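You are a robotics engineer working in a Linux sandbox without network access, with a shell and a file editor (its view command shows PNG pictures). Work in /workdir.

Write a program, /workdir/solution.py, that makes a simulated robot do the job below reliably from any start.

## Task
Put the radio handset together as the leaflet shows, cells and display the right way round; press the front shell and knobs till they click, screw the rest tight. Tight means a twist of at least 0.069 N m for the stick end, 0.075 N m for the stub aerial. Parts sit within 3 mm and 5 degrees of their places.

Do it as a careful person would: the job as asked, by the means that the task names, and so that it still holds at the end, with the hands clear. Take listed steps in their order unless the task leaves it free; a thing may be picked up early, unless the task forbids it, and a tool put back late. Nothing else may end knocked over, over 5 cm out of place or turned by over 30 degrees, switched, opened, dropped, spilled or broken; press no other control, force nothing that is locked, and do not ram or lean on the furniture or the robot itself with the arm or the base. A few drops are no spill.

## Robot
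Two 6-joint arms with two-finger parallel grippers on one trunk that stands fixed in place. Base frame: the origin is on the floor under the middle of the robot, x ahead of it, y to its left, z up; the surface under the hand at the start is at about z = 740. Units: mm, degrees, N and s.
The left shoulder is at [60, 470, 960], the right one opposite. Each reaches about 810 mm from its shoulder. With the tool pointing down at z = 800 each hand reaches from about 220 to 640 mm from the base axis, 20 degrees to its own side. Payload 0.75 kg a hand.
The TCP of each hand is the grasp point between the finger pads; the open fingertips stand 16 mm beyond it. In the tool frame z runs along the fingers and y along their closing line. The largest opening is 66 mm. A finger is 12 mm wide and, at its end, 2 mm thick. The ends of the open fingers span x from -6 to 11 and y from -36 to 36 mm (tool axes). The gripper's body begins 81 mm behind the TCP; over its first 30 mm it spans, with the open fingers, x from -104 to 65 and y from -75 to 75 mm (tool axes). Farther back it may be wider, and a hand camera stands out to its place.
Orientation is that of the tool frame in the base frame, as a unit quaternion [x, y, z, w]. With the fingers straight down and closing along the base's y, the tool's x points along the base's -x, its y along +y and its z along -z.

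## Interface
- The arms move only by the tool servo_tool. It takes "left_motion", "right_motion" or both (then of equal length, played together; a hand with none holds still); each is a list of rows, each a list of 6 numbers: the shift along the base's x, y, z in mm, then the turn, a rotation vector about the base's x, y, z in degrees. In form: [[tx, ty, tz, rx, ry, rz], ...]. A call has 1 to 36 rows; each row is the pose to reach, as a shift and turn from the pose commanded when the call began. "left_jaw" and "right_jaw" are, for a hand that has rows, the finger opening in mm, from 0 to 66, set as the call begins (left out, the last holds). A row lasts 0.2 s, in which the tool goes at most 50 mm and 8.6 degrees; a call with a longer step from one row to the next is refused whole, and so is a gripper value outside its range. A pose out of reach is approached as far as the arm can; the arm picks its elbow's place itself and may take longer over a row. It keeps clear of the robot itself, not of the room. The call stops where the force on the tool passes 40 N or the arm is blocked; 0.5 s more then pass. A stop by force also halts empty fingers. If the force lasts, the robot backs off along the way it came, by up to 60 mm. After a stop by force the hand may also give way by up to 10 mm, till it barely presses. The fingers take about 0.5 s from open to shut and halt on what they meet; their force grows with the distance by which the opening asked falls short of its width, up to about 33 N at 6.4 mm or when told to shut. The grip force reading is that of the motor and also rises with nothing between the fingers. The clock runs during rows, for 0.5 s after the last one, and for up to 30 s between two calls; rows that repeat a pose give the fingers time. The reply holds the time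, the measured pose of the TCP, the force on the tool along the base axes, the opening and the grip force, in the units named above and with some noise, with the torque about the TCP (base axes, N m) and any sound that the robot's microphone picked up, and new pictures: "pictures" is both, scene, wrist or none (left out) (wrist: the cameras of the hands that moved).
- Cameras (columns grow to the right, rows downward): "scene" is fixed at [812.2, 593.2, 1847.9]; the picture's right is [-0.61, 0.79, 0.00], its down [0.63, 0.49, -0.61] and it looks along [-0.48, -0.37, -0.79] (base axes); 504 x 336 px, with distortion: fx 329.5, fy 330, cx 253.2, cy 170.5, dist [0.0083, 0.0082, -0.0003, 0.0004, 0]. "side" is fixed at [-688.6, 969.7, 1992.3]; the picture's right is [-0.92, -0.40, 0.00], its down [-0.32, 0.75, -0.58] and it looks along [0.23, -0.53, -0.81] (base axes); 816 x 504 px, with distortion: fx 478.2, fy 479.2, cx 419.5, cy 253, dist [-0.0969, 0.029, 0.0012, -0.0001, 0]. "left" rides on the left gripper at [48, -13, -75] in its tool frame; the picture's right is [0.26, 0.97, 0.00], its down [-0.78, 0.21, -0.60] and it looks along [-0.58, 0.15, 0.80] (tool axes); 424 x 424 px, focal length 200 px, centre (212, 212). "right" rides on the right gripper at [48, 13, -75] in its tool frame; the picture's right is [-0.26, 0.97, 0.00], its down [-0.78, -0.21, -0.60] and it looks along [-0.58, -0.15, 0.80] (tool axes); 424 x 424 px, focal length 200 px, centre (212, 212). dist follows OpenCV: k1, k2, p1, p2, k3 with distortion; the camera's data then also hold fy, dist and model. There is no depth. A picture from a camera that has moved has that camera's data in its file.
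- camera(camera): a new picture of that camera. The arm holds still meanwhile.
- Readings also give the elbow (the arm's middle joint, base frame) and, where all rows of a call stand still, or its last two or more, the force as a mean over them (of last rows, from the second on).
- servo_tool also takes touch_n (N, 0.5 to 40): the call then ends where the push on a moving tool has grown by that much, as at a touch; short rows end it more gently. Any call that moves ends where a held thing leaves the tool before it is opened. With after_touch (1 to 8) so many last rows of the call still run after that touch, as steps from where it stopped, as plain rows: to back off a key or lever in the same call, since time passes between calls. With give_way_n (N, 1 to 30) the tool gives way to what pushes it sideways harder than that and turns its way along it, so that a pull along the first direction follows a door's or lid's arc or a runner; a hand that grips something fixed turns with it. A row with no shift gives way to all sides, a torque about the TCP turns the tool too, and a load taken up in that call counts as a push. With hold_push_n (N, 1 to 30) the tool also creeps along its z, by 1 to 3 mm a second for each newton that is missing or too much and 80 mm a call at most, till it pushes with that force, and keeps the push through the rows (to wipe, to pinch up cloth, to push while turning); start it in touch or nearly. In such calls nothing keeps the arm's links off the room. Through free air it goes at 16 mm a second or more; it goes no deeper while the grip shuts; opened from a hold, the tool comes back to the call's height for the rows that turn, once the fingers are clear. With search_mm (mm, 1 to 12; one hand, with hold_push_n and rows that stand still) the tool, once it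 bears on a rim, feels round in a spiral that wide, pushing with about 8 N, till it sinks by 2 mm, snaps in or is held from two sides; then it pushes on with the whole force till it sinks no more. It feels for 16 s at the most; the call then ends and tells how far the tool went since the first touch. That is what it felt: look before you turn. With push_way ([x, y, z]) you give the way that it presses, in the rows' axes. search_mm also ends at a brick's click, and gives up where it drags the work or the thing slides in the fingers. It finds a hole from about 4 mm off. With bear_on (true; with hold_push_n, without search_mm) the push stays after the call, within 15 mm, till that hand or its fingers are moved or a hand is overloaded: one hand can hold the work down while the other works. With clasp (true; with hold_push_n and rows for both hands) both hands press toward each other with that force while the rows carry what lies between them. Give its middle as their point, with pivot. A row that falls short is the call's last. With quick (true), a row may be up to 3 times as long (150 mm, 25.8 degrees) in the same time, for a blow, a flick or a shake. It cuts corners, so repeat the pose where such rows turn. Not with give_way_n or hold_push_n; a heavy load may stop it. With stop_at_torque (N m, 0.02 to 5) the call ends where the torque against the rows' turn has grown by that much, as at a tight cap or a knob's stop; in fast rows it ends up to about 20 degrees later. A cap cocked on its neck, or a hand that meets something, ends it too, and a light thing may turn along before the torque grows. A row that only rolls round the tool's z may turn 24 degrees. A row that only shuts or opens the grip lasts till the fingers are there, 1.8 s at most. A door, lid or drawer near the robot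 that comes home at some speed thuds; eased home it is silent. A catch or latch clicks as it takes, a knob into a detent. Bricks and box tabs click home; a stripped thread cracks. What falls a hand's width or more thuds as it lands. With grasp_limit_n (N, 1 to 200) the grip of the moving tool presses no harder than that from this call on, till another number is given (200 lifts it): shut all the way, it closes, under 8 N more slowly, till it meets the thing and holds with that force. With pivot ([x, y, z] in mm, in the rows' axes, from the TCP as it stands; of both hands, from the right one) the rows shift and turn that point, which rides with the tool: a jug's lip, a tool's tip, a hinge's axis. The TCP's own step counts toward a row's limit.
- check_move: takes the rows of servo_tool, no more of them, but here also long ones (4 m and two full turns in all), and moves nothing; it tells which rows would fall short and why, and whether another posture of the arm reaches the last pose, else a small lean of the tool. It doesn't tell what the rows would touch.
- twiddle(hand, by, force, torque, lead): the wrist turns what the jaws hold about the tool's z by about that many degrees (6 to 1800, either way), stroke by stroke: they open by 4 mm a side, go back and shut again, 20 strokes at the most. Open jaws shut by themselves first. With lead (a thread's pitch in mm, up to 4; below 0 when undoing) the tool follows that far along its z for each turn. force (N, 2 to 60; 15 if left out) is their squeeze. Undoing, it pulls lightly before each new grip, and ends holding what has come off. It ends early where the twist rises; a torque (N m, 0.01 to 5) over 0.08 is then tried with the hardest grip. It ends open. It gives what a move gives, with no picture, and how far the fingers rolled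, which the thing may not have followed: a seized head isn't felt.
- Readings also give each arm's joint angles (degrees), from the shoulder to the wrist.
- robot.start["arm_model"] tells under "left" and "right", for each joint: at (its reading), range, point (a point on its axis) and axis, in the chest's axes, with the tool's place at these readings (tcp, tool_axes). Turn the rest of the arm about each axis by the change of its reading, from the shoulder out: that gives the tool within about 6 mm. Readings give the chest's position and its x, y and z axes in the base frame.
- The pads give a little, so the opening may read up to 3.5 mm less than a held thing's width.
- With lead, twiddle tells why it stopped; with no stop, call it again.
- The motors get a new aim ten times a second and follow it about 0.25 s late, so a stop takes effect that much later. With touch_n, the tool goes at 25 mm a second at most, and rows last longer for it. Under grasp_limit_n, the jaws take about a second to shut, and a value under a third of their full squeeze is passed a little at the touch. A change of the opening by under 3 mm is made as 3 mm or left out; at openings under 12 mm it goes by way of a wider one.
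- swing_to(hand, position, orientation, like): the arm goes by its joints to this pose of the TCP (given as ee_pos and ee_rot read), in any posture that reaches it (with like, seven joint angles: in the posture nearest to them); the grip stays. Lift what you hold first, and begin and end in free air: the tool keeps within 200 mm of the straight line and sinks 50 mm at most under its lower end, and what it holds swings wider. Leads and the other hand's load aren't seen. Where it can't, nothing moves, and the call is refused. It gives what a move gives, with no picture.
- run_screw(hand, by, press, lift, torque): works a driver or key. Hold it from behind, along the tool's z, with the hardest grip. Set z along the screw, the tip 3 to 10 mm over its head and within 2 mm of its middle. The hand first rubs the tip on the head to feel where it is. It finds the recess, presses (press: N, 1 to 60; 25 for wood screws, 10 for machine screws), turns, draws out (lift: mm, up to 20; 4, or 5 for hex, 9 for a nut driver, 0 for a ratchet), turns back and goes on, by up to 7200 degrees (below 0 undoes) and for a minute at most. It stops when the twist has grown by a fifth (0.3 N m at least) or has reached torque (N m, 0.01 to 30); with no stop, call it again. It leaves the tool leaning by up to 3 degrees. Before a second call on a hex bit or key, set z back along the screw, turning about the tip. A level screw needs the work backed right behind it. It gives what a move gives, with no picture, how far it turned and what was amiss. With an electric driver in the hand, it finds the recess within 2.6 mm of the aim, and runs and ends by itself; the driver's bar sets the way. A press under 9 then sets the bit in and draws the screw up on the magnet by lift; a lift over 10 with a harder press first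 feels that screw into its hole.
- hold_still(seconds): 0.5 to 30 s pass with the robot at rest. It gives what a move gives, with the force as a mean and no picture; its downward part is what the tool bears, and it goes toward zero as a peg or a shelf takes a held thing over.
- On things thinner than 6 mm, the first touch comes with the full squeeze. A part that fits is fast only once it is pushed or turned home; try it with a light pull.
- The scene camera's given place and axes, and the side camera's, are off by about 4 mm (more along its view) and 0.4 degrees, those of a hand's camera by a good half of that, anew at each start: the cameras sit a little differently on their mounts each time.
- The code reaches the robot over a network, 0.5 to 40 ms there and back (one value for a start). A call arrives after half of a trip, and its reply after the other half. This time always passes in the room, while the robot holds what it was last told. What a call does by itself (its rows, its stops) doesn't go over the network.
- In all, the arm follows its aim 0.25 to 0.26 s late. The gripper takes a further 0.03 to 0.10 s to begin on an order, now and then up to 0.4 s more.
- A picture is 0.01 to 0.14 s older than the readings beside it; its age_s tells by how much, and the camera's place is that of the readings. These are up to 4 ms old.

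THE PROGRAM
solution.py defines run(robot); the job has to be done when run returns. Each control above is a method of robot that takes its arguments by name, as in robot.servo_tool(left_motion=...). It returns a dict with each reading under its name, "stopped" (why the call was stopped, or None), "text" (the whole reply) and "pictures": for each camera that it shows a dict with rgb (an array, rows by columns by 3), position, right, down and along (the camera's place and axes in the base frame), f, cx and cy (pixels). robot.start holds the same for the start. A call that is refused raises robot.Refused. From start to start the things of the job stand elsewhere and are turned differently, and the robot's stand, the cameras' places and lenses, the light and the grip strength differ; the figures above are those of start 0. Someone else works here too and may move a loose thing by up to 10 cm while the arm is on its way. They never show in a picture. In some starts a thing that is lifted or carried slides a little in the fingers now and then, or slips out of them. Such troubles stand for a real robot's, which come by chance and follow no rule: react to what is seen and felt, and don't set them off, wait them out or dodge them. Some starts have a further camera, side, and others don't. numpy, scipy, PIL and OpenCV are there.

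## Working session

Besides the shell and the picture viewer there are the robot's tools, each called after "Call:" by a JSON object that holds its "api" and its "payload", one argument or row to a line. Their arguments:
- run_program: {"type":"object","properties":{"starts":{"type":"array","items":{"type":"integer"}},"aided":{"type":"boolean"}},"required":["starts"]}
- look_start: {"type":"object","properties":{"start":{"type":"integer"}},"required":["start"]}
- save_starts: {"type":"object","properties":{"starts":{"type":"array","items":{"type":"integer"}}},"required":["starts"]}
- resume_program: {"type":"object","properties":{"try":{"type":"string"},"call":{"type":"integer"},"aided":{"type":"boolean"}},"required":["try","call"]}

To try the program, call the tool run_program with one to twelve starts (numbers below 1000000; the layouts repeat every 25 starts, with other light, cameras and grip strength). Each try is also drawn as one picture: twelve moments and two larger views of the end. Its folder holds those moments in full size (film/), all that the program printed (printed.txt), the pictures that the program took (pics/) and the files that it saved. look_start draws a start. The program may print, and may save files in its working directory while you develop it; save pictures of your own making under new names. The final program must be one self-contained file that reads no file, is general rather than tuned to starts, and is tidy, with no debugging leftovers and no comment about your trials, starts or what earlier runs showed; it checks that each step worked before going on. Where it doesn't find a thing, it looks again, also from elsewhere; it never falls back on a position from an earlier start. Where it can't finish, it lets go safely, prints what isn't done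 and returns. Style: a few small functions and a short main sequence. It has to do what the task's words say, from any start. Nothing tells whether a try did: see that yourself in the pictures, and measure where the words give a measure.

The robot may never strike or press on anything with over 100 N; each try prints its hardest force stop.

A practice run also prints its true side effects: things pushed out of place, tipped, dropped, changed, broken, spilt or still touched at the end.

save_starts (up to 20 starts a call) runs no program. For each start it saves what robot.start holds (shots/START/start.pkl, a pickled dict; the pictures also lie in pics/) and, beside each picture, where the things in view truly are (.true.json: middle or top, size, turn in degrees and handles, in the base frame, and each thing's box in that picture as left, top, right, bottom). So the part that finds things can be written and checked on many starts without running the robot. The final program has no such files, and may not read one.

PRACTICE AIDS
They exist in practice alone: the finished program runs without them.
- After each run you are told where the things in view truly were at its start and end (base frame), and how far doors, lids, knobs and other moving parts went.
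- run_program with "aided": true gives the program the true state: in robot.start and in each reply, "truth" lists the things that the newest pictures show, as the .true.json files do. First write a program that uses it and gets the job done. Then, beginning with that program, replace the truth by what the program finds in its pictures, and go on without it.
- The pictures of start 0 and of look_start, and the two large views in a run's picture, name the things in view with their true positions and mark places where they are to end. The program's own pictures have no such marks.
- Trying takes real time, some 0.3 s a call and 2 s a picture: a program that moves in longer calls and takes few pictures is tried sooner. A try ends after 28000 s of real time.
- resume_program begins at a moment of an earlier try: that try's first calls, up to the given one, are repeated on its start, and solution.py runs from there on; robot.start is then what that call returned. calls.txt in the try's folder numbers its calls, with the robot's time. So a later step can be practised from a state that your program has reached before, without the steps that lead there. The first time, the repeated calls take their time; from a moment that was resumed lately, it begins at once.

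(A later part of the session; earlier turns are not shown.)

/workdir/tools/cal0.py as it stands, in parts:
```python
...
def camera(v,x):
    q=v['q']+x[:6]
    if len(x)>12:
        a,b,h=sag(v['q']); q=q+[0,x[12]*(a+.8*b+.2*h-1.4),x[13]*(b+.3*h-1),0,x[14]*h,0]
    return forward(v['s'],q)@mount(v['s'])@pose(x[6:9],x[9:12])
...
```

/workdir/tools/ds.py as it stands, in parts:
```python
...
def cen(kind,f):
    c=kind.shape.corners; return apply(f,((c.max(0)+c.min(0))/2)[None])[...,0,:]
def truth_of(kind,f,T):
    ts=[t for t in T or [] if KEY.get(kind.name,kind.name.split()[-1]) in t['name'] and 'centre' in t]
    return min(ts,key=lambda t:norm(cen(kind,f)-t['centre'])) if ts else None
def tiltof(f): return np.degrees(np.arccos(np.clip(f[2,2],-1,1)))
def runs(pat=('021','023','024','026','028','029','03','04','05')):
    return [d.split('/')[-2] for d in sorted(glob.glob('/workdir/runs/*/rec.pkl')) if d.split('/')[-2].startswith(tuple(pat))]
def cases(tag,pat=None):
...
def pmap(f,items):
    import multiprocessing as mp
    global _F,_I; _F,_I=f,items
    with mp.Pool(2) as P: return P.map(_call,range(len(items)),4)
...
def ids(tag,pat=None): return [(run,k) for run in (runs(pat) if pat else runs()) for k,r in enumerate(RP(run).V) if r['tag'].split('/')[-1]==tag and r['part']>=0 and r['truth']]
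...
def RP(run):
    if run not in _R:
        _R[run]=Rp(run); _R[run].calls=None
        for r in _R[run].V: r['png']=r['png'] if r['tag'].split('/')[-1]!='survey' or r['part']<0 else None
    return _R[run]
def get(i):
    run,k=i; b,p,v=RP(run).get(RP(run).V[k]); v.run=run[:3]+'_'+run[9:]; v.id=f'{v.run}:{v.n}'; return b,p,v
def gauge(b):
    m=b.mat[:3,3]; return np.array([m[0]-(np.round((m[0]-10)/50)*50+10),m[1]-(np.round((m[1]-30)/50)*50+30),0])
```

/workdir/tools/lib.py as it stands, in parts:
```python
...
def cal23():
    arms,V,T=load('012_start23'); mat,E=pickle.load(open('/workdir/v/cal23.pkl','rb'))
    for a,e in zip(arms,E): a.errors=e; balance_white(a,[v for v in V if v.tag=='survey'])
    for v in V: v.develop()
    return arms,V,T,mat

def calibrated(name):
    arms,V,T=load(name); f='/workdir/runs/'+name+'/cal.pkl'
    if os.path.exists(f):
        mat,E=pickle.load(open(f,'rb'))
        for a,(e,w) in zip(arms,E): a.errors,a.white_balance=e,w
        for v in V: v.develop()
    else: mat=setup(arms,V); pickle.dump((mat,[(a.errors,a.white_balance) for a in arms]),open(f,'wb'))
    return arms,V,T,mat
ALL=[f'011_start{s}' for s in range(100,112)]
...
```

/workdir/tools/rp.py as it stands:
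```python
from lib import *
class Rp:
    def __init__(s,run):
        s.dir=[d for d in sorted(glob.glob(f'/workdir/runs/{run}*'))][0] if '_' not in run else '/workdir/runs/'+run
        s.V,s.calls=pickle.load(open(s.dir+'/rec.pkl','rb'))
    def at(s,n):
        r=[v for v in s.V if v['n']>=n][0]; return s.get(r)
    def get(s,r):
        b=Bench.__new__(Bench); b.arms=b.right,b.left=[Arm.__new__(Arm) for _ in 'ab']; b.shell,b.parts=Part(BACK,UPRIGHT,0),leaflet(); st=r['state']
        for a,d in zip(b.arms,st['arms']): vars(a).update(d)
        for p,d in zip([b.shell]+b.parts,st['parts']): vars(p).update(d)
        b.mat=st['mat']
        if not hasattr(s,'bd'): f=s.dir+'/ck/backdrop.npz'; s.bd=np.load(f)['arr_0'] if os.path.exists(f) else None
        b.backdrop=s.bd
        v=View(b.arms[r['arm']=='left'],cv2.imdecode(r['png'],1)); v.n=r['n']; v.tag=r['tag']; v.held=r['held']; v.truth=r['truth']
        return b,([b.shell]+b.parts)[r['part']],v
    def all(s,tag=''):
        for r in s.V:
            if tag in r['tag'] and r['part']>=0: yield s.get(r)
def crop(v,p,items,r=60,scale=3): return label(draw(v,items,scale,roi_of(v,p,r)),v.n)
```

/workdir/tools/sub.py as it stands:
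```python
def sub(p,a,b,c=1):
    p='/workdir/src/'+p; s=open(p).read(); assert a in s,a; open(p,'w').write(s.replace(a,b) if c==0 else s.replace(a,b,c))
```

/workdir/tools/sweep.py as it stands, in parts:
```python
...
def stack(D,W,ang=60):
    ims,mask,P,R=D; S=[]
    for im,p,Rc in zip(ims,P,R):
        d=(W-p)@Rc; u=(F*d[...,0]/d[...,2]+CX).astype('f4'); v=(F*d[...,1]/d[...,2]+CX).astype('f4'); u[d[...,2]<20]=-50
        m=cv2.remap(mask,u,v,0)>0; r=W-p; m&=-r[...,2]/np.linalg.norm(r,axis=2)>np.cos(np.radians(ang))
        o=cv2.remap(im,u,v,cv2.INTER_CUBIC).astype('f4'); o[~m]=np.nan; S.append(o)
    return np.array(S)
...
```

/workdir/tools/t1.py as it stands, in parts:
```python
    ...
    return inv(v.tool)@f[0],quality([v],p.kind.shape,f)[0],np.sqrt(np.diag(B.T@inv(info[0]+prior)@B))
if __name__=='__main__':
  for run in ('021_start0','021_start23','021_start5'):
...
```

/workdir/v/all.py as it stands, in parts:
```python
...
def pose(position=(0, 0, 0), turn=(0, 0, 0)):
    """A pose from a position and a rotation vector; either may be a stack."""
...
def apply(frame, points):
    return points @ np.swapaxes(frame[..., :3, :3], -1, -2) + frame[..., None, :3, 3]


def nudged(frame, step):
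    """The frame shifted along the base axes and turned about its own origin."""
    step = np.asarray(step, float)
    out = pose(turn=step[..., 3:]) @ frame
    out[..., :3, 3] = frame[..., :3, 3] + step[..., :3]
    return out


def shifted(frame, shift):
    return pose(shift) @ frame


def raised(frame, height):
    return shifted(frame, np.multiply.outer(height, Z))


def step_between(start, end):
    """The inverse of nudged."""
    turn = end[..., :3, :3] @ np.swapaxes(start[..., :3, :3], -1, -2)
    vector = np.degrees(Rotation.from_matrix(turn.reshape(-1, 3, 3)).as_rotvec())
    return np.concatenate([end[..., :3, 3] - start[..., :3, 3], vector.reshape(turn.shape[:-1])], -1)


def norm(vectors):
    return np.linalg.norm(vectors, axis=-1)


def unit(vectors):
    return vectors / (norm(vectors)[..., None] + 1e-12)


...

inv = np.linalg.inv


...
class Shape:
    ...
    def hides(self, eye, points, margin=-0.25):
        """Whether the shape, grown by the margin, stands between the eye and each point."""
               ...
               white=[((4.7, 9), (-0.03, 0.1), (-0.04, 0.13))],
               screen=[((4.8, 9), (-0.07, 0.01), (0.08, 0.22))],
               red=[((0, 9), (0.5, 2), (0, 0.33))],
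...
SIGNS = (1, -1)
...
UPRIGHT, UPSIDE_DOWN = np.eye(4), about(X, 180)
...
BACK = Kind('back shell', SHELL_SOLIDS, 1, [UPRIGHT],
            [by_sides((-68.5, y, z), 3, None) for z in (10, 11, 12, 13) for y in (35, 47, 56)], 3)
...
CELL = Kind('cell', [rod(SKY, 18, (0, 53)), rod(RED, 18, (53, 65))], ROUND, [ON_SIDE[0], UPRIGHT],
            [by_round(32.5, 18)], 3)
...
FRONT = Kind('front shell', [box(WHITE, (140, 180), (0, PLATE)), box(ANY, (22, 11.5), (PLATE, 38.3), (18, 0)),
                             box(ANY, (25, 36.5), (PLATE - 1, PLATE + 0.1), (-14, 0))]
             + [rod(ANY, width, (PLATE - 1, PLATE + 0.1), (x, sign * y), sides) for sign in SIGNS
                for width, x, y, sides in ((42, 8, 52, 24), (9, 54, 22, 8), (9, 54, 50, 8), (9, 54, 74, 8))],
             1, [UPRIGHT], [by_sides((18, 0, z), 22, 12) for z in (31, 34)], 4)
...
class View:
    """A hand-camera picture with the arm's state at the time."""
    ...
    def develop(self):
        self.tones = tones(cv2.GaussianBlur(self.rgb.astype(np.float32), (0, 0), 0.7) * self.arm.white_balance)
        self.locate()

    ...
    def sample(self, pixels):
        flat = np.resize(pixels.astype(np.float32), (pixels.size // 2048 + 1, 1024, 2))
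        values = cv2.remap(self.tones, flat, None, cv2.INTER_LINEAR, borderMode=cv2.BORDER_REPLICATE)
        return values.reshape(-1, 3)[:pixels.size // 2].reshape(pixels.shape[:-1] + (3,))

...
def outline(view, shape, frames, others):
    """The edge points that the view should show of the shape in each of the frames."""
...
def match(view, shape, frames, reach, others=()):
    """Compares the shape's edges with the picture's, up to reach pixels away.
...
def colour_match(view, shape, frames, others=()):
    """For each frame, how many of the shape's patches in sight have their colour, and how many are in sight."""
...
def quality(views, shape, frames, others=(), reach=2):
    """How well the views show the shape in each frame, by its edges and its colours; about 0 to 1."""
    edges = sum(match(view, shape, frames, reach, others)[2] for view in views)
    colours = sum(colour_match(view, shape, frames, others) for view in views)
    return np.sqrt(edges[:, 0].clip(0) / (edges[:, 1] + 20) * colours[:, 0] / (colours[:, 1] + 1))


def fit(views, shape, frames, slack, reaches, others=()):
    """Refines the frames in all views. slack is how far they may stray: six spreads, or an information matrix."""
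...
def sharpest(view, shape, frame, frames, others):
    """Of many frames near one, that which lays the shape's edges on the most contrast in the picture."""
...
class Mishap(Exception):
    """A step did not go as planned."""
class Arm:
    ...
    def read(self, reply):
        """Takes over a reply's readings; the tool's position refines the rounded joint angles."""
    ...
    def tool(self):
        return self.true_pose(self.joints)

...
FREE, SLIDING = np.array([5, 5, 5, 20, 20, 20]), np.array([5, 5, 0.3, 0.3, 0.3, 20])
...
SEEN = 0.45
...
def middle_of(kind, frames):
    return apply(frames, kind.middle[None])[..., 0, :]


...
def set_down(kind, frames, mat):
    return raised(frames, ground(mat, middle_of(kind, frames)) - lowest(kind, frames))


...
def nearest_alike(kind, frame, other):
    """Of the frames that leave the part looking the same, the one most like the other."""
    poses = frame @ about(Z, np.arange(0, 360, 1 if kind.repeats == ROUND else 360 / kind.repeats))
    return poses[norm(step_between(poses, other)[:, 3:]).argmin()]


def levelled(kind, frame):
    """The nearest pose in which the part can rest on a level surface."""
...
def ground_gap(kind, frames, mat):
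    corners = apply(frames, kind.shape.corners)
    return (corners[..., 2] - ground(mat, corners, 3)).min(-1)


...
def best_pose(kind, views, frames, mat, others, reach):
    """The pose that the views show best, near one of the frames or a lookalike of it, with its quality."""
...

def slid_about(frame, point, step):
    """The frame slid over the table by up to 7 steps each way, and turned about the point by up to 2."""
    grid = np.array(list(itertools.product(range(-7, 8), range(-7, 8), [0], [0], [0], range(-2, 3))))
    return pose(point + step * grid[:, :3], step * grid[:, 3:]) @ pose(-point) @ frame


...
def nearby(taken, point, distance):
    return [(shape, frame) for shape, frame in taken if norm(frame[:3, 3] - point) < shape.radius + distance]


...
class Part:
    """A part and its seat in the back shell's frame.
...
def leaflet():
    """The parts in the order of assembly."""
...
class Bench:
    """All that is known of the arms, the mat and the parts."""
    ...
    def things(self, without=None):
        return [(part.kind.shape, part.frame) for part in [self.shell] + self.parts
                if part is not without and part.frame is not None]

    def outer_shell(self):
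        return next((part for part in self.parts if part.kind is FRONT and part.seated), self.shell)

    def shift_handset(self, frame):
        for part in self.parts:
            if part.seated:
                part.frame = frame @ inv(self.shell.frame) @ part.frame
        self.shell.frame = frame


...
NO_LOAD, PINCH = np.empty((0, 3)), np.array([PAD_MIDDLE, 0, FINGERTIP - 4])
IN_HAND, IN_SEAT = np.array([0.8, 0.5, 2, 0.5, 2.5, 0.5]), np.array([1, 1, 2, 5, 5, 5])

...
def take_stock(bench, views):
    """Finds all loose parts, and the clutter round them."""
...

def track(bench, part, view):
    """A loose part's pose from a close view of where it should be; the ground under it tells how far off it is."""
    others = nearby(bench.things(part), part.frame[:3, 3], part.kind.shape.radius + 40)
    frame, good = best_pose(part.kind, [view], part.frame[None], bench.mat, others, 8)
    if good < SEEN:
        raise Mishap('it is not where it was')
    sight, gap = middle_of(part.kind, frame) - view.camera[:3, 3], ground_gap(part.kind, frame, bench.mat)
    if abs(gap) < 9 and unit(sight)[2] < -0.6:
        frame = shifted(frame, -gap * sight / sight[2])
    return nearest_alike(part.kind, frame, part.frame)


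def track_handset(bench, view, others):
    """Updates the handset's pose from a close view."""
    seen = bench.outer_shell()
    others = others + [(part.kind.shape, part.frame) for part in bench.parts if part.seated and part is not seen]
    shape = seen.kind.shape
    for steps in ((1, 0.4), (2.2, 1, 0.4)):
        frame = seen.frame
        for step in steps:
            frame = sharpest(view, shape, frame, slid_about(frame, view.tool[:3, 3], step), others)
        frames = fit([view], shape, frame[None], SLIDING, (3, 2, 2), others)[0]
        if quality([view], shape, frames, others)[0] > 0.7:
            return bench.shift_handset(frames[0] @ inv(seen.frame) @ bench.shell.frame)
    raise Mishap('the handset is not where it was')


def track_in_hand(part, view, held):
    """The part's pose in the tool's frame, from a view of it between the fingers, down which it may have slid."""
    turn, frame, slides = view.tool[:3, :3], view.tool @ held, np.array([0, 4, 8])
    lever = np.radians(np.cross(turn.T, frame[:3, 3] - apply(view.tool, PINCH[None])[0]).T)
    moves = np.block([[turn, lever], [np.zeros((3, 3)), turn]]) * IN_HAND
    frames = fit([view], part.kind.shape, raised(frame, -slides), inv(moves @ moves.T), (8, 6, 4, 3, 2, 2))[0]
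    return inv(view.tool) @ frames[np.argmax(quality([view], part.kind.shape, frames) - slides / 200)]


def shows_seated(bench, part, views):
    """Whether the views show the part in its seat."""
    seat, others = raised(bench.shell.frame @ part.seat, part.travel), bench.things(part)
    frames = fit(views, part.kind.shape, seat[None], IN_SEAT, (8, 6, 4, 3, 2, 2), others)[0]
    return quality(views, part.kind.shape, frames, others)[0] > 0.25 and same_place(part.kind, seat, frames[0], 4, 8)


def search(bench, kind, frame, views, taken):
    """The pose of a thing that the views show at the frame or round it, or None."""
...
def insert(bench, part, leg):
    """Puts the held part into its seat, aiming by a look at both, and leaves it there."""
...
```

```bash
cd /workdir && cat tools/sub.py && python - <<'E'
import sys; sys.path.insert(0,'tools')
from sub import sub
sub('b_models',"screen=[((4.8, 9), (-0.07, 0.01), (0.08, 0.22))],","screen=[((4.8, 9), (-0.07, 0.02), (0.08, 0.22)), ((5.45, 9), (-0.05, 0.02), (0, 0.2))],")
sub('f_finding','''def slid_about(frame, point, step):
    """The frame slid over the table by up to 7 steps each way, and turned about the point by up to 2."""
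    grid = np.array(list(itertools.product(range(-7, 8), range(-7, 8), [0], [0], [0], range(-2, 3))))
    return pose(point + step * grid[:, :3], step * grid[:, 3:]) @ pose(-point) @ frame
''','''def snapped(view, shape, frame, point, steps, others):
    """The frame slid over the table and turned about the point to where its edges lie best, in ever finer steps."""
    grid = np.array(list(itertools.product(range(-7, 8), range(-7, 8), [0], [0], [0], range(-3, 4))), float)
    grid[:, 5] *= min(5, 90 / shape.radius)
    for step in steps:
        frames = pose(point + step * grid[:, :3], step * grid[:, 3:]) @ pose(-point) @ frame
        frame = sharpest(view, shape, frame, frames, others)
    return frame
''')
sub('i_watching','''        frame = seen.frame
        for step in steps:
            frame = sharpest(view, shape, frame, slid_about(frame, view.tool[:3, 3], step), others)
''','''        frame = snapped(view, shape, seen.frame, view.tool[:3, 3], steps, others)
''')
sub('i_watching','''    others = nearby(bench.things(part), part.frame[:3, 3], part.kind.shape.radius + 40)
    frame, good = best_pose(part.kind, [view], part.frame[None], bench.mat, others, 8)
    if good < SEEN:
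        raise Mishap('it is not where it was')
    sight, gap = middle_of(part.kind, frame) - view.camera[:3, 3], ground_gap(part.kind, frame, bench.mat)
    if abs(gap) < 9 and unit(sight)[2] < -0.6:
        frame = shifted(frame, -gap * sight / sight[2])
    return nearest_alike(part.kind, frame, part.frame)
''','''    kind, middle = part.kind, middle_of(part.kind, part.frame)
    others = nearby(bench.things(part), middle, kind.shape.radius + 40)
    frames = np.array([snapped(view, kind.shape, frame, middle, (1, 0.35), others)
                       for frame in (part.frame, set_down(kind, levelled(kind, part.frame), bench.mat))])
    if part is not bench.shell and BACK.shape.hides(*apply(inv(bench.shell.frame), middle + np.outer(SIGNS, 99 * Z))):
        frame, good = frames[0], quality([view], kind.shape, frames[:1], others)[0]
    else:
        frame, good = best_pose(kind, [view], frames, bench.mat, others, 5)
        sight, gap = middle_of(kind, frame) - view.camera[:3, 3], ground_gap(kind, frame, bench.mat)
        frame = shifted(frame, -gap * sight / sight[2] * (abs(gap) < 9 and unit(sight)[2] < -0.6))
    if good < SEEN:
        raise Mishap('it is not where it was')
    return nearest_alike(kind, frame, part.frame)
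''')
E
cat > tools/trk.py <<'E'
from ds import *
def one(i):
    b,p,v=get(i); k=p.kind
    if k is BACK: return None
    t=truth_of(k,p.frame,v.truth)
    if not t: return None
    c=t['centre']+gauge(b); e0=cen(k,p.frame)-c; v.shade=SH
    try: f=track(b,p,v); out=(cen(k,f)-c,tiltof(f),quality([v],k.shape,f[None],nearby(b.things(p),f[:3,3],80))[0])
    except Mishap: out=(e0*np.nan,0,0)
    return v.id,k.name,e0,t['tilt'],tiltof(p.frame),out
SH=float(sys.argv[1])
R=[r for r in pmap(one,ids('approach',sys.argv[2:])) if r]
E=[]
for id,k,e0,tt,tp,(e,tl,q) in R:
    there=norm(e0)<15
    if there: E.append([e0,e])
    if not there and q or there and (not norm(e)<2.8 or abs(tl-tt)>10 and k!='cell' or q<.55): print(id,k[:10],'prior %.1f tilt %d/%d/%d'%(norm(e0),tp,tl,tt),'err',e.round(1),'q %.2f'%q)
E=np.array(E); print(len(E),'rms',np.sqrt(np.nanmean(norm(E)**2,0)),'median',np.nanmedian(norm(E),0))
E
cd tools; time python trk.py .8
```

```text
def sub(p,a,b,c=1):
    p='/workdir/src/'+p; s=open(p).read(); assert a in s,a; open(p,'w').write(s.replace(a,b) if c==0 else s.replace(a,b,c))
021_0:390 blue gimba prior 2.6 tilt 19/16/18 err [ 3.9 -0.8 -0.6] q 0.67
021_0:392 blue gimba prior 2.9 tilt 16/16/18 err [ 3.6 -1.8 -0.6] q 0.74
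021_23:118 cell prior 0.8 tilt 111/116/23 err [-2.3  0.3  1.6] q 0.82
026_0:590 stick end prior 1.0 tilt 90/0/90 err [nan nan nan] q 0.00
028_0:560 stick end prior 2.7 tilt 90/95/90 err [ 3.  -5.6 -3.7] q 0.90
030_201:477 red gimbal prior 4.3 tilt 0/0/0 err [ 2.1  4.5 -0.2] q 0.71
030_201:509 blue gimba prior 3.2 tilt 0/2/0 err [2.8 1.2 0.9] q 0.76
030_202:152 display prior 0.5 tilt 179/177/90 err [ 1.2 -0.9  0.3] q 0.51
030_202:270 yellow tog prior 3.1 tilt 1/0/0 err [ 2.5  1.5 -0.3] q 0.83
030_203:276 yellow tog prior 0.6 tilt 1/2/0 err [-3.5  0.4  9.8] q 0.74
030_203:278 yellow tog prior 10.3 tilt 2/6/0 err [-4.2 -0.1 12.1] q 0.84
030_203:475 potentiome prior 3.3 tilt 0/0/0 err [ 3.6  1.4 -4.3] q 1.11
030_203:506 potentiome prior 3.5 tilt 0/0/0 err [ 3.9  1.3 -4.3] q 1.17
030_203:545 potentiome prior 3.4 tilt 0/0/0 err [ 3.3  1.4 -4.3] q 1.12
030_204:433 potentiome prior 3.7 tilt 0/0/0 err [ 3.6 -0.3 -4.3] q 1.21
030_204:475 potentiome prior 4.6 tilt 0/0/0 err [ 4.2 -0.1 -4.3] q 1.10
030_204:496 red gimbal prior 2.4 tilt 22/20/22 err [ 3.9  0.1 -0.1] q 0.63
030_204:512 red gimbal prior 9.4 tilt 0/0/0 err [nan nan nan] q 0.00
030_204:552 blue gimba prior 2.6 tilt 21/20/20 err [2.9 1.9 0.2] q 0.66
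030_207:158 display prior 0.6 tilt 179/0/0 err [nan nan nan] q 0.00
030_207:240 display prior 360.6 tilt 78/80/0 err [264.6 247.2  11.4] q 0.39
030_207:308 display prior 360.0 tilt 79/80/0 err [261.6 246.9   9.5] q 0.35
030_207:383 display prior 359.1 tilt 79/80/0 err [262.3 246.6   9.8] q 0.33
030_207:522 display prior 359.1 tilt 79/87/0 err [262.8 242.6   8.1] q 0.48
030_207:524 display prior 357.7 tilt 87/89/0 err [263.  242.8   6.6] q 0.50
030_207:600 display prior 359.0 tilt 79/83/0 err [262.6 245.8   9.3] q 0.35
030_207:675 display prior 360.2 tilt 78/90/0 err [261.6 247.3   6.6] q 0.46
030_207:677 display prior 360.0 tilt 90/90/0 err [259.9 243.9   6.6] q 0.48
030_210:259 red toggle prior 1.7 tilt 1/5/0 err [-1.3  3.3  8.8] q 0.79
030_210:261 red toggle prior 9.8 tilt 5/5/0 err [-1.9  3.8  8.5] q 0.84
238 rms [1.99 2.03] median [0.82 0.78]Traceback (most recent call last):
  File "<stdin>", line 3, in <module>
  File "/workdir/tools/sub.py", line 2, in sub
    p='/workdir/src/'+p; s=open(p).read(); assert a in s,a; open(p,'w').write(s.replace(a,b) if c==0 else s.replace(a,b,c))
                           ~~~~^^^
FileNotFoundError: [Errno 2] No such file or directory: '/workdir/src/b_models'

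real	0m15.425s
user	0m25.123s
sys	0m0.654s
```

```bash
cd /workdir && cat > tools/sub.py <<'E'
import glob,re
def path(p): return glob.glob('/workdir/src/'+p+'*')[0]
def sub(p,a,b,c=1):
    p=path(p); s=open(p).read(); assert a in s,a; open(p,'w').write(s.replace(a,b) if c==0 else s.replace(a,b,c))
def fn(p,name,new):
    """replace top-level def/class or method `name` (with its indentation) by new text"""
    p=path(p); s=open(p).read()
    m=re.search(r'^( *)(def|class) '+name+r'\b.*\n(?:\1 .*\n|\n)*',s,re.M); assert m,name
    old=m.group(0); tail=old[len(old.rstrip('\n')):]
    open(p,'w').write(s[:m.start()]+(new.strip('\n')+tail if new else '')+s[m.end():])
E
git init -q 2>/dev/null; git add src tools/*.py 2>/dev/null; git -c user.name=a -c user.email=a@b commit -qm "after 030" ; python - <<'E'
import sys; sys.path.insert(0,'tools')
from sub import *
sub('b',"screen=[((4.8, 9), (-0.07, 0.01), (0.08, 0.22))],","screen=[((4.8, 9), (-0.07, 0.02), (0.08, 0.22)), ((5.45, 9), (-0.05, 0.02), (0, 0.2))],")
fn('f','slid_about','''def snapped(view, shape, frame, point, steps, others):
    """The frame slid over the table and turned about the point to where its edges lie best, in ever finer steps."""
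    grid = np.array(list(itertools.product(range(-7, 8), range(-7, 8), [0], [0], [0], range(-3, 4))), float)
    grid[:, 5] *= min(5, 90 / shape.radius)
    for step in steps:
        frames = pose(point + step * grid[:, :3], step * grid[:, 3:]) @ pose(-point) @ frame
        frame = sharpest(view, shape, frame, frames, others)
    return frame
''')
sub('i','''        frame = seen.frame
        for step in steps:
            frame = sharpest(view, shape, frame, slid_about(frame, view.tool[:3, 3], step), others)
''','''        frame = snapped(view, shape, seen.frame, view.tool[:3, 3], steps, others)
''')
fn('i','track','''def track(bench, part, view):
    """A loose part's pose from a close view of where it should be; the ground under it tells how far off it is."""
    kind, middle = part.kind, middle_of(part.kind, part.frame)
    others = nearby(bench.things(part), middle, kind.shape.radius + 40)
    frames = np.array([snapped(view, kind.shape, frame, middle, (1, 0.35), others)
                       for frame in (part.frame, set_down(kind, levelled(kind, part.frame), bench.mat))])
    if part is not bench.shell and bench.over_handset(middle):
        frame, good = frames[0], quality([view], kind.shape, frames[:1], others)[0]
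    else:
        frame, good = best_pose(kind, [view], frames, bench.mat, others, 5)
        sight, gap = middle_of(kind, frame) - view.camera[:3, 3], ground_gap(kind, frame, bench.mat)
        frame = shifted(frame, -gap * sight / sight[2] * (abs(gap) < 9 and unit(sight)[2] < -0.6))
    if good < SEEN:
        raise Mishap('it is not where it was')
    return nearest_alike(kind, frame, part.frame)
''')
sub('g','''    def shift_handset(''','''    def over_handset(self, point):
        return (abs(apply(inv(self.shell.frame), point[None])[0, :2] - (12, 0)) < (82, 90)).all()

    def shift_handset(''')
E
cd tools; time python trk.py .8
```

```text
021_0:390 blue gimba prior 2.6 tilt 19/19/18 err [ 4.2 -0.8  0.8] q 0.61
021_0:392 blue gimba prior 2.9 tilt 16/16/18 err [ 3.6 -1.9 -0.6] q 0.74
026_0:590 stick end prior 1.0 tilt 90/0/90 err [nan nan nan] q 0.00
030_202:152 display prior 0.5 tilt 179/179/90 err [ 1.5 -0.1 -0.2] q 0.51
030_203:278 yellow tog prior 10.3 tilt 2/2/0 err [-3.9  0.1  9.6] q 0.71
030_203:475 potentiome prior 3.3 tilt 0/0/0 err [ 1.   1.3 -3.3] q 1.15
030_203:506 potentiome prior 3.5 tilt 0/0/0 err [ 1.5  1.2 -3.5] q 1.13
030_203:545 potentiome prior 3.4 tilt 0/0/0 err [ 0.8  1.1 -3.3] q 1.16
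030_204:433 potentiome prior 3.7 tilt 0/0/0 err [ 3.3 -0.1 -3.6] q 1.22
030_204:475 potentiome prior 4.6 tilt 0/0/0 err [ 2.  -0.3 -4.3] q 1.23
030_204:496 red gimbal prior 2.4 tilt 22/22/22 err [ 5.2 -0.   0.8] q 0.47
030_204:552 blue gimba prior 2.6 tilt 21/20/20 err [3.4 2.  0.1] q 0.63
030_207:158 display prior 0.6 tilt 179/0/0 err [nan nan nan] q 0.00
030_207:240 display prior 360.6 tilt 78/90/0 err [261.5 244.4   6.6] q 0.54
030_207:308 display prior 360.0 tilt 79/89/0 err [261.7 242.5   6.6] q 0.57
030_207:383 display prior 359.1 tilt 79/90/0 err [262.  244.1   6.7] q 0.49
030_207:522 display prior 359.1 tilt 79/80/0 err [261.9 250.6   9.6] q 0.44
030_207:524 display prior 357.7 tilt 87/89/0 err [260.  242.8   6.7] q 0.60
030_207:600 display prior 359.0 tilt 79/85/0 err [263.  241.6   9. ] q 0.47
030_207:675 display prior 360.2 tilt 78/90/0 err [261.6 243.9   6.6] q 0.53
030_210:261 red toggle prior 9.8 tilt 5/5/0 err [-2.1  3.8  9. ] q 0.82
238 rms [1.99 1.57] median [0.82 0.77]bash: git: command not found

real	1m0.302s
user	1m20.665s
sys	0m6.601s
```

```bash
cd /workdir && cp -r src v/src030 && cat > tools/inh.py <<'E'
from ds import *
def contrast(view,shape,frame,frames,others=()):
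    _, index, _, origin, lever, tangent, _ = outline(view, shape, frame[None], others)
    along = view.pixels(origin + lever + tangent)[0] - view.pixels(origin + lever)[0]
    evenly = np.searchsorted(np.cumsum(norm(along)), np.linspace(0, 0.999, 300) * norm(along).sum())
    across = unit(along[evenly, ::-1] * (1, -1))
    pixels = view.pixels(apply(frames, shape.points[index[evenly]]))[0]
    return np.tanh(norm(view.sample(pixels + across) - view.sample(pixels - across)) / 0.4).mean(-1)
def grid(part,view,held,w,polish):
    G=np.array(list(itertools.product(np.arange(-5,5.1,.5),(-.6,0,.6),np.arange(-3,10.1,.5),[0],(-4,-2,0,2,4),[0])))
    H=pose(PINCH+G[:,:3],G[:,3:])@pose(-PINCH)@held
    s=contrast(view,part.kind.shape,view.tool@held,view.tool@H)
    cost=(G[:,0]/2)**2+(G[:,1]/.6)**2+(G[:,4]/2)**2+np.minimum((G[:,2]/1.2)**2,4+((G[:,2]-4)/3)**2)
    out=[]
    for ww in w:
        h=H[(s-ww*cost).argmax()]; out.append(h)
        if polish:
            turn, frame = view.tool[:3, :3], view.tool @ h
            lever = np.radians(np.cross(turn.T, frame[:3, 3] - apply(view.tool, PINCH[None])[0]).T)
            moves = np.block([[turn, lever], [np.zeros((3, 3)), turn]]) * (.6,.5,.6,.5,1.5,.5)
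            out.append(inv(view.tool)@fit([view], part.kind.shape, frame[None], inv(moves @ moves.T), (3, 2, 2))[0][0])
    return out
def one(i):
    b,p,v=get(i); k=p.kind; R=RP(i[0]).V
    if R[i[1]-1]['tag'].endswith('insert') or v.held is None: return
    t=truth_of(k,v.tool@v.held,v.truth)
    if not t: return
    v.shade=.8; H=[v.held,track_in_hand(p,v,v.held)]+grid(p,v,v.held,(.003,.008,.016),1)
    return v.id,k.name,np.array([(cen(k,v.tool@h)-t['centre']-gauge(b)) for h in H]),v.tool[:3,:3]
R=[r for r in pmap(one,ids('insert',sys.argv[1:])) if r]; A=[]
for run in sorted({r[0].split(':')[0] for r in R}):
    S=[r for r in R if r[0].split(':')[0]==run]; m=np.median([r[2][4] for r in S],0)
    for id,k,e,T in S:
        e=(e-m)@T; A.append(e)
        if abs(e[1:,2]).max()>2.2 or norm(e[1:,:2]).max()>2: print(id,k[:8].ljust(8),' | '.join('%4.1f %4.1f'%(x[0],x[2]) for x in e))
A=np.array(A); print(len(A)); print(np.sqrt((A**2).mean(0)).T); print(np.median(abs(A),0).T*1.48)
E
cd tools; time python inh.py
```

```text
021_0:110 cell     -0.5 -1.9 |  0.3 -2.7 |  0.5 -3.4 |  0.6 -3.4 |  0.5 -2.9 |  0.5 -3.1 |  0.5 -2.9 |  0.5 -3.1
021_0:128 cell     -1.6 -0.6 | -1.2 -1.8 | -0.1 -1.6 |  0.3 -2.3 | -0.1 -1.6 |  0.3 -2.3 | -0.1 -1.6 |  0.3 -2.3
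021_23:128 cell      0.2  1.8 | -0.6  2.6 |  0.2 -1.2 | -0.0 -1.0 | -0.3 -0.2 | -0.2 -0.1 | -0.3  0.8 | -0.3  0.6
021_23:225 red togg  0.3  3.3 |  0.1  0.7 | -0.2  1.3 | -0.1  1.2 | -0.7  2.3 | -0.6  2.1 | -0.7  2.3 | -0.6  2.1
021_23:380 potentio  0.6 -2.5 |  0.5  1.2 |  1.2  0.0 |  1.0 -0.1 |  2.2 -2.5 |  1.9 -2.1 |  2.2 -2.5 |  1.9 -2.1
021_5:108 cell     -0.3  1.1 | -0.5  2.4 |  0.7 -0.4 |  0.6  0.0 |  0.7 -0.4 |  0.6  0.0 |  0.2  0.6 |  0.2  0.8
021_5:130 cell      0.4  0.0 | -0.3  3.5 |  0.4 -1.4 |  0.4 -1.4 |  0.4 -0.9 |  0.3 -0.4 |  0.4 -0.4 |  0.3 -0.0
021_5:152 display  -0.7  4.4 |  0.4  1.1 |  0.5  1.5 |  0.5  1.1 | -0.7  1.4 | -0.5  1.1 | -1.2  2.9 | -0.9  2.5
026_0:665 stick en  0.5 -1.0 |  0.3  0.7 | -1.0  2.2 | -1.0  2.4 | -0.0  0.1 |  0.0  0.5 |  0.5 -0.0 |  0.6  0.1
028_0:594 stick en -0.5 -1.2 | -0.7  1.8 | -1.0  2.2 | -1.0  2.3 |  0.0  0.0 |  0.0  0.3 |  0.0  0.0 |  0.0  0.3
029_0:912 aerial   -0.6  0.3 | -2.1  2.3 | -4.8  3.6 | -5.2  3.6 | -0.3  1.2 |  0.0  1.2 | -0.3  1.2 |  0.0  1.2
030_201:285 green to -0.7  0.3 | -0.1 -0.2 |  0.8 -2.2 |  1.0 -2.4 | -0.9  0.8 | -0.7  0.6 | -0.2 -0.2 | -0.1 -0.3
030_201:485 red gimb -3.6 -0.4 | -3.9  6.4 |  0.4 -1.4 |  0.6 -1.6 |  0.4 -1.4 |  0.6 -1.6 |  0.4 -1.4 |  0.6 -1.6
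030_201:518 blue gim -2.7 -0.4 | -1.6  2.4 | -0.0 -1.5 |  0.0 -1.5 |  0.1 -1.5 |  0.3 -1.3 | -0.4 -1.0 | -0.2 -0.8
030_202:113 cell     -0.3  1.2 | -0.3  2.5 |  0.2  0.7 |  0.0  1.2 |  0.2  0.7 |  0.0  1.2 |  0.2  1.2 | -0.1  1.6
030_203:122 cell     -0.3 -0.4 |  0.5  1.5 |  1.7 -1.4 |  1.8 -1.2 |  1.7 -1.4 |  1.8 -1.2 |  1.7 -1.4 |  1.8 -1.2
030_203:141 cell      0.8 -0.6 |  0.7  0.8 |  1.3 -2.6 |  1.3 -2.4 |  1.3 -1.6 |  1.1 -1.1 |  1.3 -1.6 |  1.1 -1.1
030_203:251 yellow t  0.3 -0.3 |  1.9 -2.4 |  0.8 -1.3 |  1.4 -1.6 |  0.8 -1.3 |  1.4 -1.6 |  0.8 -0.8 |  1.4 -1.3
030_203:483 potentio -3.1  4.3 | -1.3  2.8 | -1.1  2.2 | -0.8  1.9 | -2.1  4.2 | -1.7  3.7 | -2.1  4.2 | -1.7  3.7
030_203:517 potentio -3.1  3.5 | -1.1  2.1 | -0.6  1.1 | -0.3  0.7 | -2.1  4.1 | -1.6  3.3 | -2.1  4.1 | -1.6  3.3
030_203:553 potentio -2.4  4.1 | -2.1  7.3 | -0.4  3.6 | -0.5  3.4 | -0.4  3.6 | -0.5  3.4 | -0.9  4.6 | -0.9  4.4
030_204:145 cell     -0.8 -0.3 |  0.1  0.2 |  1.7 -3.3 |  1.9 -3.5 |  0.7 -1.3 |  0.5 -1.3 |  0.7 -1.3 |  0.5 -1.3
030_204:184 display   1.2  3.6 |  1.2 -1.2 |  0.0  1.0 |  0.3  0.6 | -1.3  2.6 | -0.9  2.3 | -1.3  2.6 | -0.9  2.3
030_204:442 potentio -2.2  4.1 | -0.6  1.0 | -1.2  2.1 | -0.8  1.5 | -1.2  2.1 | -0.8  1.5 | -1.7  3.1 | -1.2  2.4
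030_204:483 potentio -2.7  4.4 | -1.3  2.4 | -2.1  3.9 | -1.6  3.3 | -2.1  3.9 | -1.6  3.3 | -2.1  3.9 | -1.6  3.3
030_207:113 cell      0.6  0.8 | -0.4  2.9 |  0.6  0.3 |  0.7  0.6 |  0.6  0.3 |  0.7  0.6 |  0.6  0.3 |  0.7  0.6
030_207:131 cell      0.4  0.5 | -0.6  3.1 | -0.2 -0.0 | -0.3  0.5 | -0.2 -0.0 | -0.3  0.5 | -0.1  0.5 | -0.3  0.8
030_210:128 cell      1.0  0.4 |  0.2  1.1 |  2.0 -1.7 |  2.1 -2.0 |  2.0 -1.2 |  1.9 -1.6 |  0.5  0.4 |  0.3  0.8
030_210:269 red togg  3.3 -8.3 |  3.2 -5.2 |  1.5 -1.7 |  1.5 -1.6 |  1.5 -1.7 |  1.5 -1.6 |  2.0 -2.7 |  2.1 -2.5
030_213:138 cell      0.5  0.1 |  0.1  3.3 |  1.1 -1.8 |  1.0 -2.1 |  0.6 -0.8 |  0.6 -0.4 |  0.6 -0.3 |  0.6 -0.0
030_213:303 green to -0.8  0.5 | -0.2  1.8 | -0.8  2.5 | -0.4  2.2 |  0.2  0.5 |  0.5  0.4 |  0.2  0.5 |  0.5  0.4
030_213:507 blue gim -0.1 -4.4 |  0.2 -0.1 |  0.7 -0.8 |  0.5 -0.6 |  0.7 -0.8 |  0.5 -0.6 |  1.2 -2.8 |  0.9 -1.9
030_213:696 stick en -1.1  1.5 | -1.2  4.4 | -1.6  3.2 | -1.4  3.4 | -1.1  2.2 | -1.0  2.4 | -0.1  1.5 | -0.1  1.8
140
[[0.94 0.78 0.78 0.8  0.65 0.62 0.65 0.61]
 [0.5  0.41 0.51 0.45 0.5  0.44 0.51 0.44]
 [1.6  1.55 1.27 1.26 1.14 1.1  1.19 1.12]]
[[0.66 0.55 0.63 0.58 0.54 0.51 0.57 0.5 ]
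 [0.32 0.37 0.43 0.37 0.39 0.33 0.39 0.36]
 [0.79 1.03 1.07 1.05 0.8  0.85 0.66 0.78]]
real	0m31.275s
user	0m40.264s
sys	0m8.224s
```

```bash
cd /workdir && python - <<'E'
import sys; sys.path.insert(0,'tools')
from sub import *
fn('c','sharpest','''def sharpness(view, shape, frame, frames, others=()):
    """For many frames near one, how much contrast the picture has along the shape's edges, from 0 to 1."""
    _, index, _, origin, lever, tangent, _ = outline(view, shape, frame[None], others)
    if len(index) == 0:
        return np.zeros(len(frames))
    along = view.pixels(origin + lever + tangent)[0] - view.pixels(origin + lever)[0]
    evenly = np.searchsorted(np.cumsum(norm(along)), np.linspace(0, 0.999, 300) * norm(along).sum())
    across = unit(along[evenly, ::-1] * (1, -1))
    pixels = view.pixels(apply(frames, shape.points[index[evenly]]))[0]
    return np.tanh(norm(view.sample(pixels + across) - view.sample(pixels - across)) / 0.4).mean(-1)
''')
sub('f','frame = sharpest(view, shape, frame, frames, others)','frame = frames[sharpness(view, shape, frame, frames, others).argmax()]')
sub('f','''    grid = np.array(list(itertools.product(range(-7, 8), range(-7, 8), [0], [0], [0], range(-3, 4))), float)
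    grid[:, 5] *= min(5, 90 / shape.radius)
    for step in steps:
        frames = pose(point + step * grid[:, :3], step * grid[:, 3:]) @ pose(-point) @ frame
''','''    moves = lattice(range(-7, 8), range(-7, 8), 0, 0, 0, np.arange(-3, 4) * min(5, 90 / shape.radius))
    for step in steps:
        frames = nudged_about(point, frame, step * moves)
''')
sub('a','''def shifted(frame, shift):''','''def nudged_about(point, frame, step):
    return pose(point + step[..., :3], step[..., 3:]) @ pose(-point) @ frame


def shifted(frame, shift):''')
sub('a','''inv = np.linalg.inv
''','''def lattice(*axes):
    """All combinations of the values along the axes, as rows."""
    return np.stack(np.meshgrid(*axes, indexing='ij'), -1).reshape(-1, len(axes)).astype(float)


inv = np.linalg.inv
''')
fn('i','track_in_hand','''def track_in_hand(part, view, held):
    """The part's pose in the tool's frame, from a view of it between the fingers, down which it may have slid."""
    moves = lattice(np.arange(-5, 5.1, 0.5), (-0.6, 0, 0.6), np.arange(-3, 10.1, 0.5), 0, range(-4, 5, 2), 0)
    x, y, z, _, turn, _ = moves.T
    surprise = (x / 2) ** 2 + (y / 0.6) ** 2 + (turn / 2) ** 2 + np.minimum((z / 1.2) ** 2, 4 + ((z - 4) / 3) ** 2)
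    frames = view.tool @ nudged_about(PINCH, held, moves)
    frame = frames[np.argmax(sharpness(view, part.kind.shape, view.tool @ held, frames) - 0.007 * surprise)]
    return inv(view.tool) @ fit([view], part.kind.shape, frame[None], IN_HAND, (3, 2, 2))[0][0]
''')
sub('i','IN_HAND, IN_SEAT = np.array([0.8, 0.5, 2, 0.5, 2.5, 0.5])','IN_HAND, IN_SEAT = np.array([0.5, 0.5, 0.6, 1, 1, 0.5])')
E
cat > tools/seat.py <<'E'
from ds import *
def one(i):
    b,p,v=get(i); k=p.kind; v.shade=.8
    t=truth_of(k,p.frame,v.truth)
    if not t or p.fast: return
    try: track_handset(b,v,[]); ok=1
    except Mishap: ok=0
    seat=raised(b.shell.frame@p.seat,p.travel); others=b.things(p); mid=middle_of(k,seat)
    f=snapped(v,k.shape,seat,mid,(1,.35),others); d=step_between(seat,f)
    off=middle_of(k,f)-mid; away=unit((mid-v.camera[:3,3])*(1,1,0))
    return v.id,k.name,ok,t['centre']+gauge(b)-cen(k,seat),t['tilt'],off@away,np.cross(away,off)[2],d[5],sharpness(v,k.shape,f,f[None],others)[0],quality([v],k.shape,f[None],others)[0],shows_seated(b,p,[v])
R=[r for r in pmap(one,ids('check_seat',sys.argv[1:])) if r]; G=[]
for id,k,ok,e,tl,a,c,yaw,s,q,old in R:
    bad=abs(e[2])>2.5 or norm(e[:2])>4 or tl>4 and k!='cell'
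    if not bad: G.append((a,c,s,q))
    if bad or not ok or np.hypot(a,c)>1.8 or s<.4 or q<.4: print(id,k[:8].ljust(8),'BAD' if bad else '   ',ok,e.round(1),tl,'off %.1f %.1f yaw %.0f s %.2f q %.2f'%(a,c,yaw,s,q),old)
G=np.array(G); print(len(G),G.mean(0),G.std(0))
E
cd tools; time python seat.py 029 030
```

```text
030_201:493 red gimb BAD 1 [-2.6 -6.   9.4] 0 off -3.3 2.8 yaw -2 s 0.52 q 0.67 True
030_201:526 blue gim BAD 1 [0.4 0.1 4.8] 10 off 3.4 1.7 yaw -1 s 0.43 q 0.68 True
030_203:565 potentio BAD 1 [ 9.1 -1.3 -2.5] 65 off 7.2 -2.7 yaw 0 s 0.44 q 0.49 False
030_203:666 blue gim     1 [-1.  -0.9  0.4] 0 off 2.0 0.4 yaw 0 s 0.58 q 0.86 True
030_203:792 knob         1 [-0.9  1.1 -2.5] 0 off -2.8 1.2 yaw 0 s 0.71 q 0.60 True
030_203:813 knob     BAD 1 [-0.9  1.2 -2.5] 0 off -2.6 2.1 yaw 0 s 0.74 q 0.63 True
030_203:834 knob         1 [-1.7  1.5 -2.4] 0 off -2.8 1.2 yaw -5 s 0.73 q 0.61 True
030_203:855 knob         1 [-2.1  2.3 -2.4] 0 off -3.5 0.7 yaw 3 s 0.71 q 0.62 True
030_203:876 knob         1 [-1.7  2.5 -2.3] 0 off -3.7 1.0 yaw 2 s 0.72 q 0.64 True
030_203:897 knob     BAD 1 [-1.5  2.8 -2.6] 0 off -3.3 1.2 yaw -7 s 0.72 q 0.63 True
030_203:918 knob         1 [-2.1  1.7 -2.4] 0 off -3.7 0.1 yaw -3 s 0.73 q 0.64 True
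030_203:939 knob     BAD 1 [-0.6  2.8 -2.6] 0 off -3.1 1.9 yaw 2 s 0.72 q 0.61 True
030_203:960 knob     BAD 1 [-3.3  3.6 -2.4] 0 off -5.7 0.5 yaw 0 s 0.74 q 0.65 True
030_203:981 knob     BAD 1 [-1.9  4.1 -2.5] 0 off -5.3 1.6 yaw 0 s 0.73 q 0.65 True
88 [-0.23  0.02  0.64  0.75] [0.84 0.41 0.07 0.14]
real	0m26.581s
user	0m41.510s
sys	0m5.038s
```

```bash
cd /workdir && cat > tools/hs.py <<'E'
from ds import *
def one(i):
    b,p,v=get(i); R=RP(i[0]).V
    if 'look_around' in v.tag and ('seek_handset' not in v.tag or R[i[1]-1]['tag']==v.tag and R[i[1]-1]['n']>v.n-4): return
    if p.kind is FRONT and v.held is not None or not b.shell.seated: return
    seen=b.outer_shell(); shape=seen.kind.shape; v.shade=.8
    others=[(q.kind.shape,q.frame) for q in b.parts if q.seated and q is not seen]+([(p.kind.shape,v.tool@v.held)] if v.held is not None else [])
    rng=np.random.default_rng(v.n); out=[]
    for d in (0,1):
        f=seen.frame
        if d: a=rng.uniform(0,6.3); f=nudged(f,np.r_[np.array([np.cos(a),np.sin(a)])*rng.uniform(14,60),0,0,0,rng.uniform(-15,15)])
        g=snapped(v,shape,f,v.tool[:3,3],(1,.35),others); s=sharpness(v,shape,g,g[None],others)[0]
        g=fit([v],shape,g[None],SLIDING,(3,2,2),others)[0]
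        e=match(v,shape,g,2,others)[2][0]; c=colour_match(v,shape,g,others)[0]
        ring=nudged(g[0],np.c_[4*np.cos(np.arange(12)*np.pi/6),4*np.sin(np.arange(12)*np.pi/6),np.zeros((12,4))])
        ss=sharpness(v,shape,g[0],np.vstack([g,ring]),others)
        out.append((quality([v],shape,g,others)[0],e[0]/(e[1]+20),c[0]/(c[1]+1),s,ss[0]/ss[1:].mean(),norm(step_between(seen.frame,g[0])[:2])))
    return v.id,seen.kind.name[:4],v.tag.split('/')[-1],out
I=ids('insert',sys.argv[1:])+ids('check_seat',sys.argv[1:])+ids('look_around',sys.argv[1:])
R=[r for r in pmap(one,I) if r]
for sh in('back','fron'):
    A=np.array([r[3] for r in R if r[1]==sh]); print(sh,len(A)); print(np.percentile(A[:,0],[0,2,10,50,100],axis=0)); print(np.percentile(A[:,1],[50,90,98,100],axis=0))
for r in sorted(R,key=lambda r:r[3][0][4])[:8]: print(r[:3],np.round(r[3][0],2))
E
cd tools; time python hs.py 029 030
```

```text
back 256
[[ 0.39  0.3   0.52  0.46  1.03  0.04]
 [ 0.61  0.57  0.66  0.47  1.38  0.06]
 [ 0.77  0.66  0.86  0.5   1.44  0.12]
 [ 0.84  0.75  0.94  0.55  1.62  0.48]
 [ 0.92  0.87  0.99  0.67  2.06 19.42]]
[[ 0.34  0.16  0.75  0.22  1.1  35.45]
 [ 0.5   0.29  0.93  0.3   1.24 55.09]
 [ 0.61  0.41  0.97  0.4   1.4  62.23]
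 [ 0.67  0.49  0.99  0.55  1.5  67.26]]
fron 73
[[ 0.   -0.02  0.57  0.19  1.25  0.01]
 [ 0.27  0.22  0.65  0.3   1.69  0.1 ]
 [ 0.94  0.9   0.97  0.55  2.53  0.21]
 [ 1.    1.01  0.99  0.59  2.76  0.8 ]
 [ 1.14  1.32  1.    0.65  3.77 11.94]]
[[ 0.   -0.07  0.71  0.16  1.26 37.86]
 [ 0.3   0.1   0.87  0.24  1.55 55.36]
 [ 0.6   0.46  0.92  0.3   1.86 60.31]
 [ 0.7   0.56  0.94  0.38  2.27 66.9 ]]
('030_202:293', 'back', 'look_around') [ 0.39  0.3   0.52  0.51  1.03 19.42]
('029_0:1029', 'fron', 'look_around') [ 0.   -0.02  0.59  0.19  1.25  5.95]
('029_0:1027', 'fron', 'check_seat') [ 0.   -0.01  0.57  0.26  1.26  9.  ]
('030_201:813', 'back', 'look_around') [0.68 0.57 0.82 0.48 1.36 0.04]
('030_203:375', 'back', 'check_seat') [0.77 0.66 0.9  0.52 1.37 0.51]
('030_201:583', 'back', 'look_around') [0.71 0.62 0.8  0.47 1.38 0.79]
('030_210:605', 'back', 'look_around') [0.8  0.69 0.93 0.54 1.38 0.35]
('030_210:581', 'back', 'look_around') [0.83 0.71 0.96 0.47 1.38 0.19]
real	2m23.586s
user	3m44.400s
sys	0m31.382s
```

```bash
cd /workdir && cat > tools/det.py <<'E'
from ds import *
import lib
def survey_of(name):
    if name[:3] in('011','012'):
        arms,V,T,mat=calibrated(name); V=[v for v in V if v.tag=='survey']
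        b=Bench.__new__(Bench); b.arms=b.right,b.left=arms; b.mat=mat
    else:
        R=Rp(name); b,_,_=R.get([r for r in R.V if r['part']>=0][0]); V=[]; T=[]
        for r in R.V:
            if r['part']>=0: break
            if not r['tag'].endswith('survey'): continue
            w=View.__new__(View); w.arm=b.arms[r['arm']=='left']; w.joints=r['joints']; w.opening=r['opening']; w.rgb=cv2.imdecode(r['png'],1); w.shade=0; w.n=r['n']; w.develop(); V.append(w)
            for t in r['truth'] or []:
                if 'centre' in t and not any(u['name']==t['name'] and norm(np.subtract(u['centre'],t['centre']))<5 for u in T): T.append(t)
    b.shell,b.parts=Part(BACK,UPRIGHT,0),leaflet(); b.shell.frame=b.mat
    return b,V,T
def detect(name):
    b,V,T=survey_of(name); t0=time.time(); Q={}; F=take_stock.__globals__; old=F['find']
    def spy(kind,count,*a):
        r=old(kind,count,*a); Q.update({id(f):q for f,q in r}); return r
    F['find']=spy; take_stock(b,V); F['find']=old; s=''
    for p in b.parts:
        if p.frame is None: s+=f' | MISS {p.kind.name}'; continue
        t=truth_of(p.kind,p.frame,T); q=Q.get(id(p.frame),9); e=norm(cen(p.kind,p.frame)-gauge(b)-t['centre']) if t else -1; tl=tiltof(p.frame)
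        if t and (e>4 or abs(tl-t['tilt'])>10 and p.kind is not CELL) or q<.55: s+=f" | {p.kind.name} q{q:.2f} e{e:.1f} tilt {tl:.0f}/{t and t['tilt']}"
    return f'{name} {time.time()-t0:.0f}s {s}'
def names(pat):
    N=ALL+['012_start23']+[d.split('/')[-2] for d in sorted(glob.glob('/workdir/runs/*/rec.pkl')) if d.split('/')[-2][:3]>='030' and 'stock' in open(d[:-7]+'log.txt').read()[:3000]]
    return [n for n in N if not pat or any(p in n for p in pat)]
if __name__=='__main__':
    import multiprocessing as mp
    with mp.Pool(2) as P:
        for s in P.imap(detect,names(sys.argv[1:])): print(s,flush=True)
E
cd tools; time python det.py
```

```text
011_start100 23s 
011_start101 17s 
011_start102 19s  | display q0.71 e0.5 tilt 180/90 | stick end q0.71 e1.3 tilt 9/180
011_start103 17s 
011_start104 22s 
011_start105 16s 
011_start106 14s 
011_start107 17s 
011_start108 20s 
011_start109 14s 
011_start110 19s 
011_start111 14s 
012_start23 20s 
030_start201 27s  | knob q0.52 e0.5 tilt 0/0 | stick end q0.52 e0.4 tilt 90/90
030_start202 20s  | display q0.71 e0.5 tilt 180/90
030_start203 25s 
030_start204 19s  | display q0.55 e1.4 tilt 0/0
030_start207 18s 
030_start210 22s  | white toggle q0.67 e507.9 tilt 90/0
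030_start213 22s 
030_start219 24s  | white toggle q0.61 e372.1 tilt 89/0 | knob q0.54 e0.7 tilt 0/0
real	3m32.091s
user	6m36.656s
sys	0m2.460s
```

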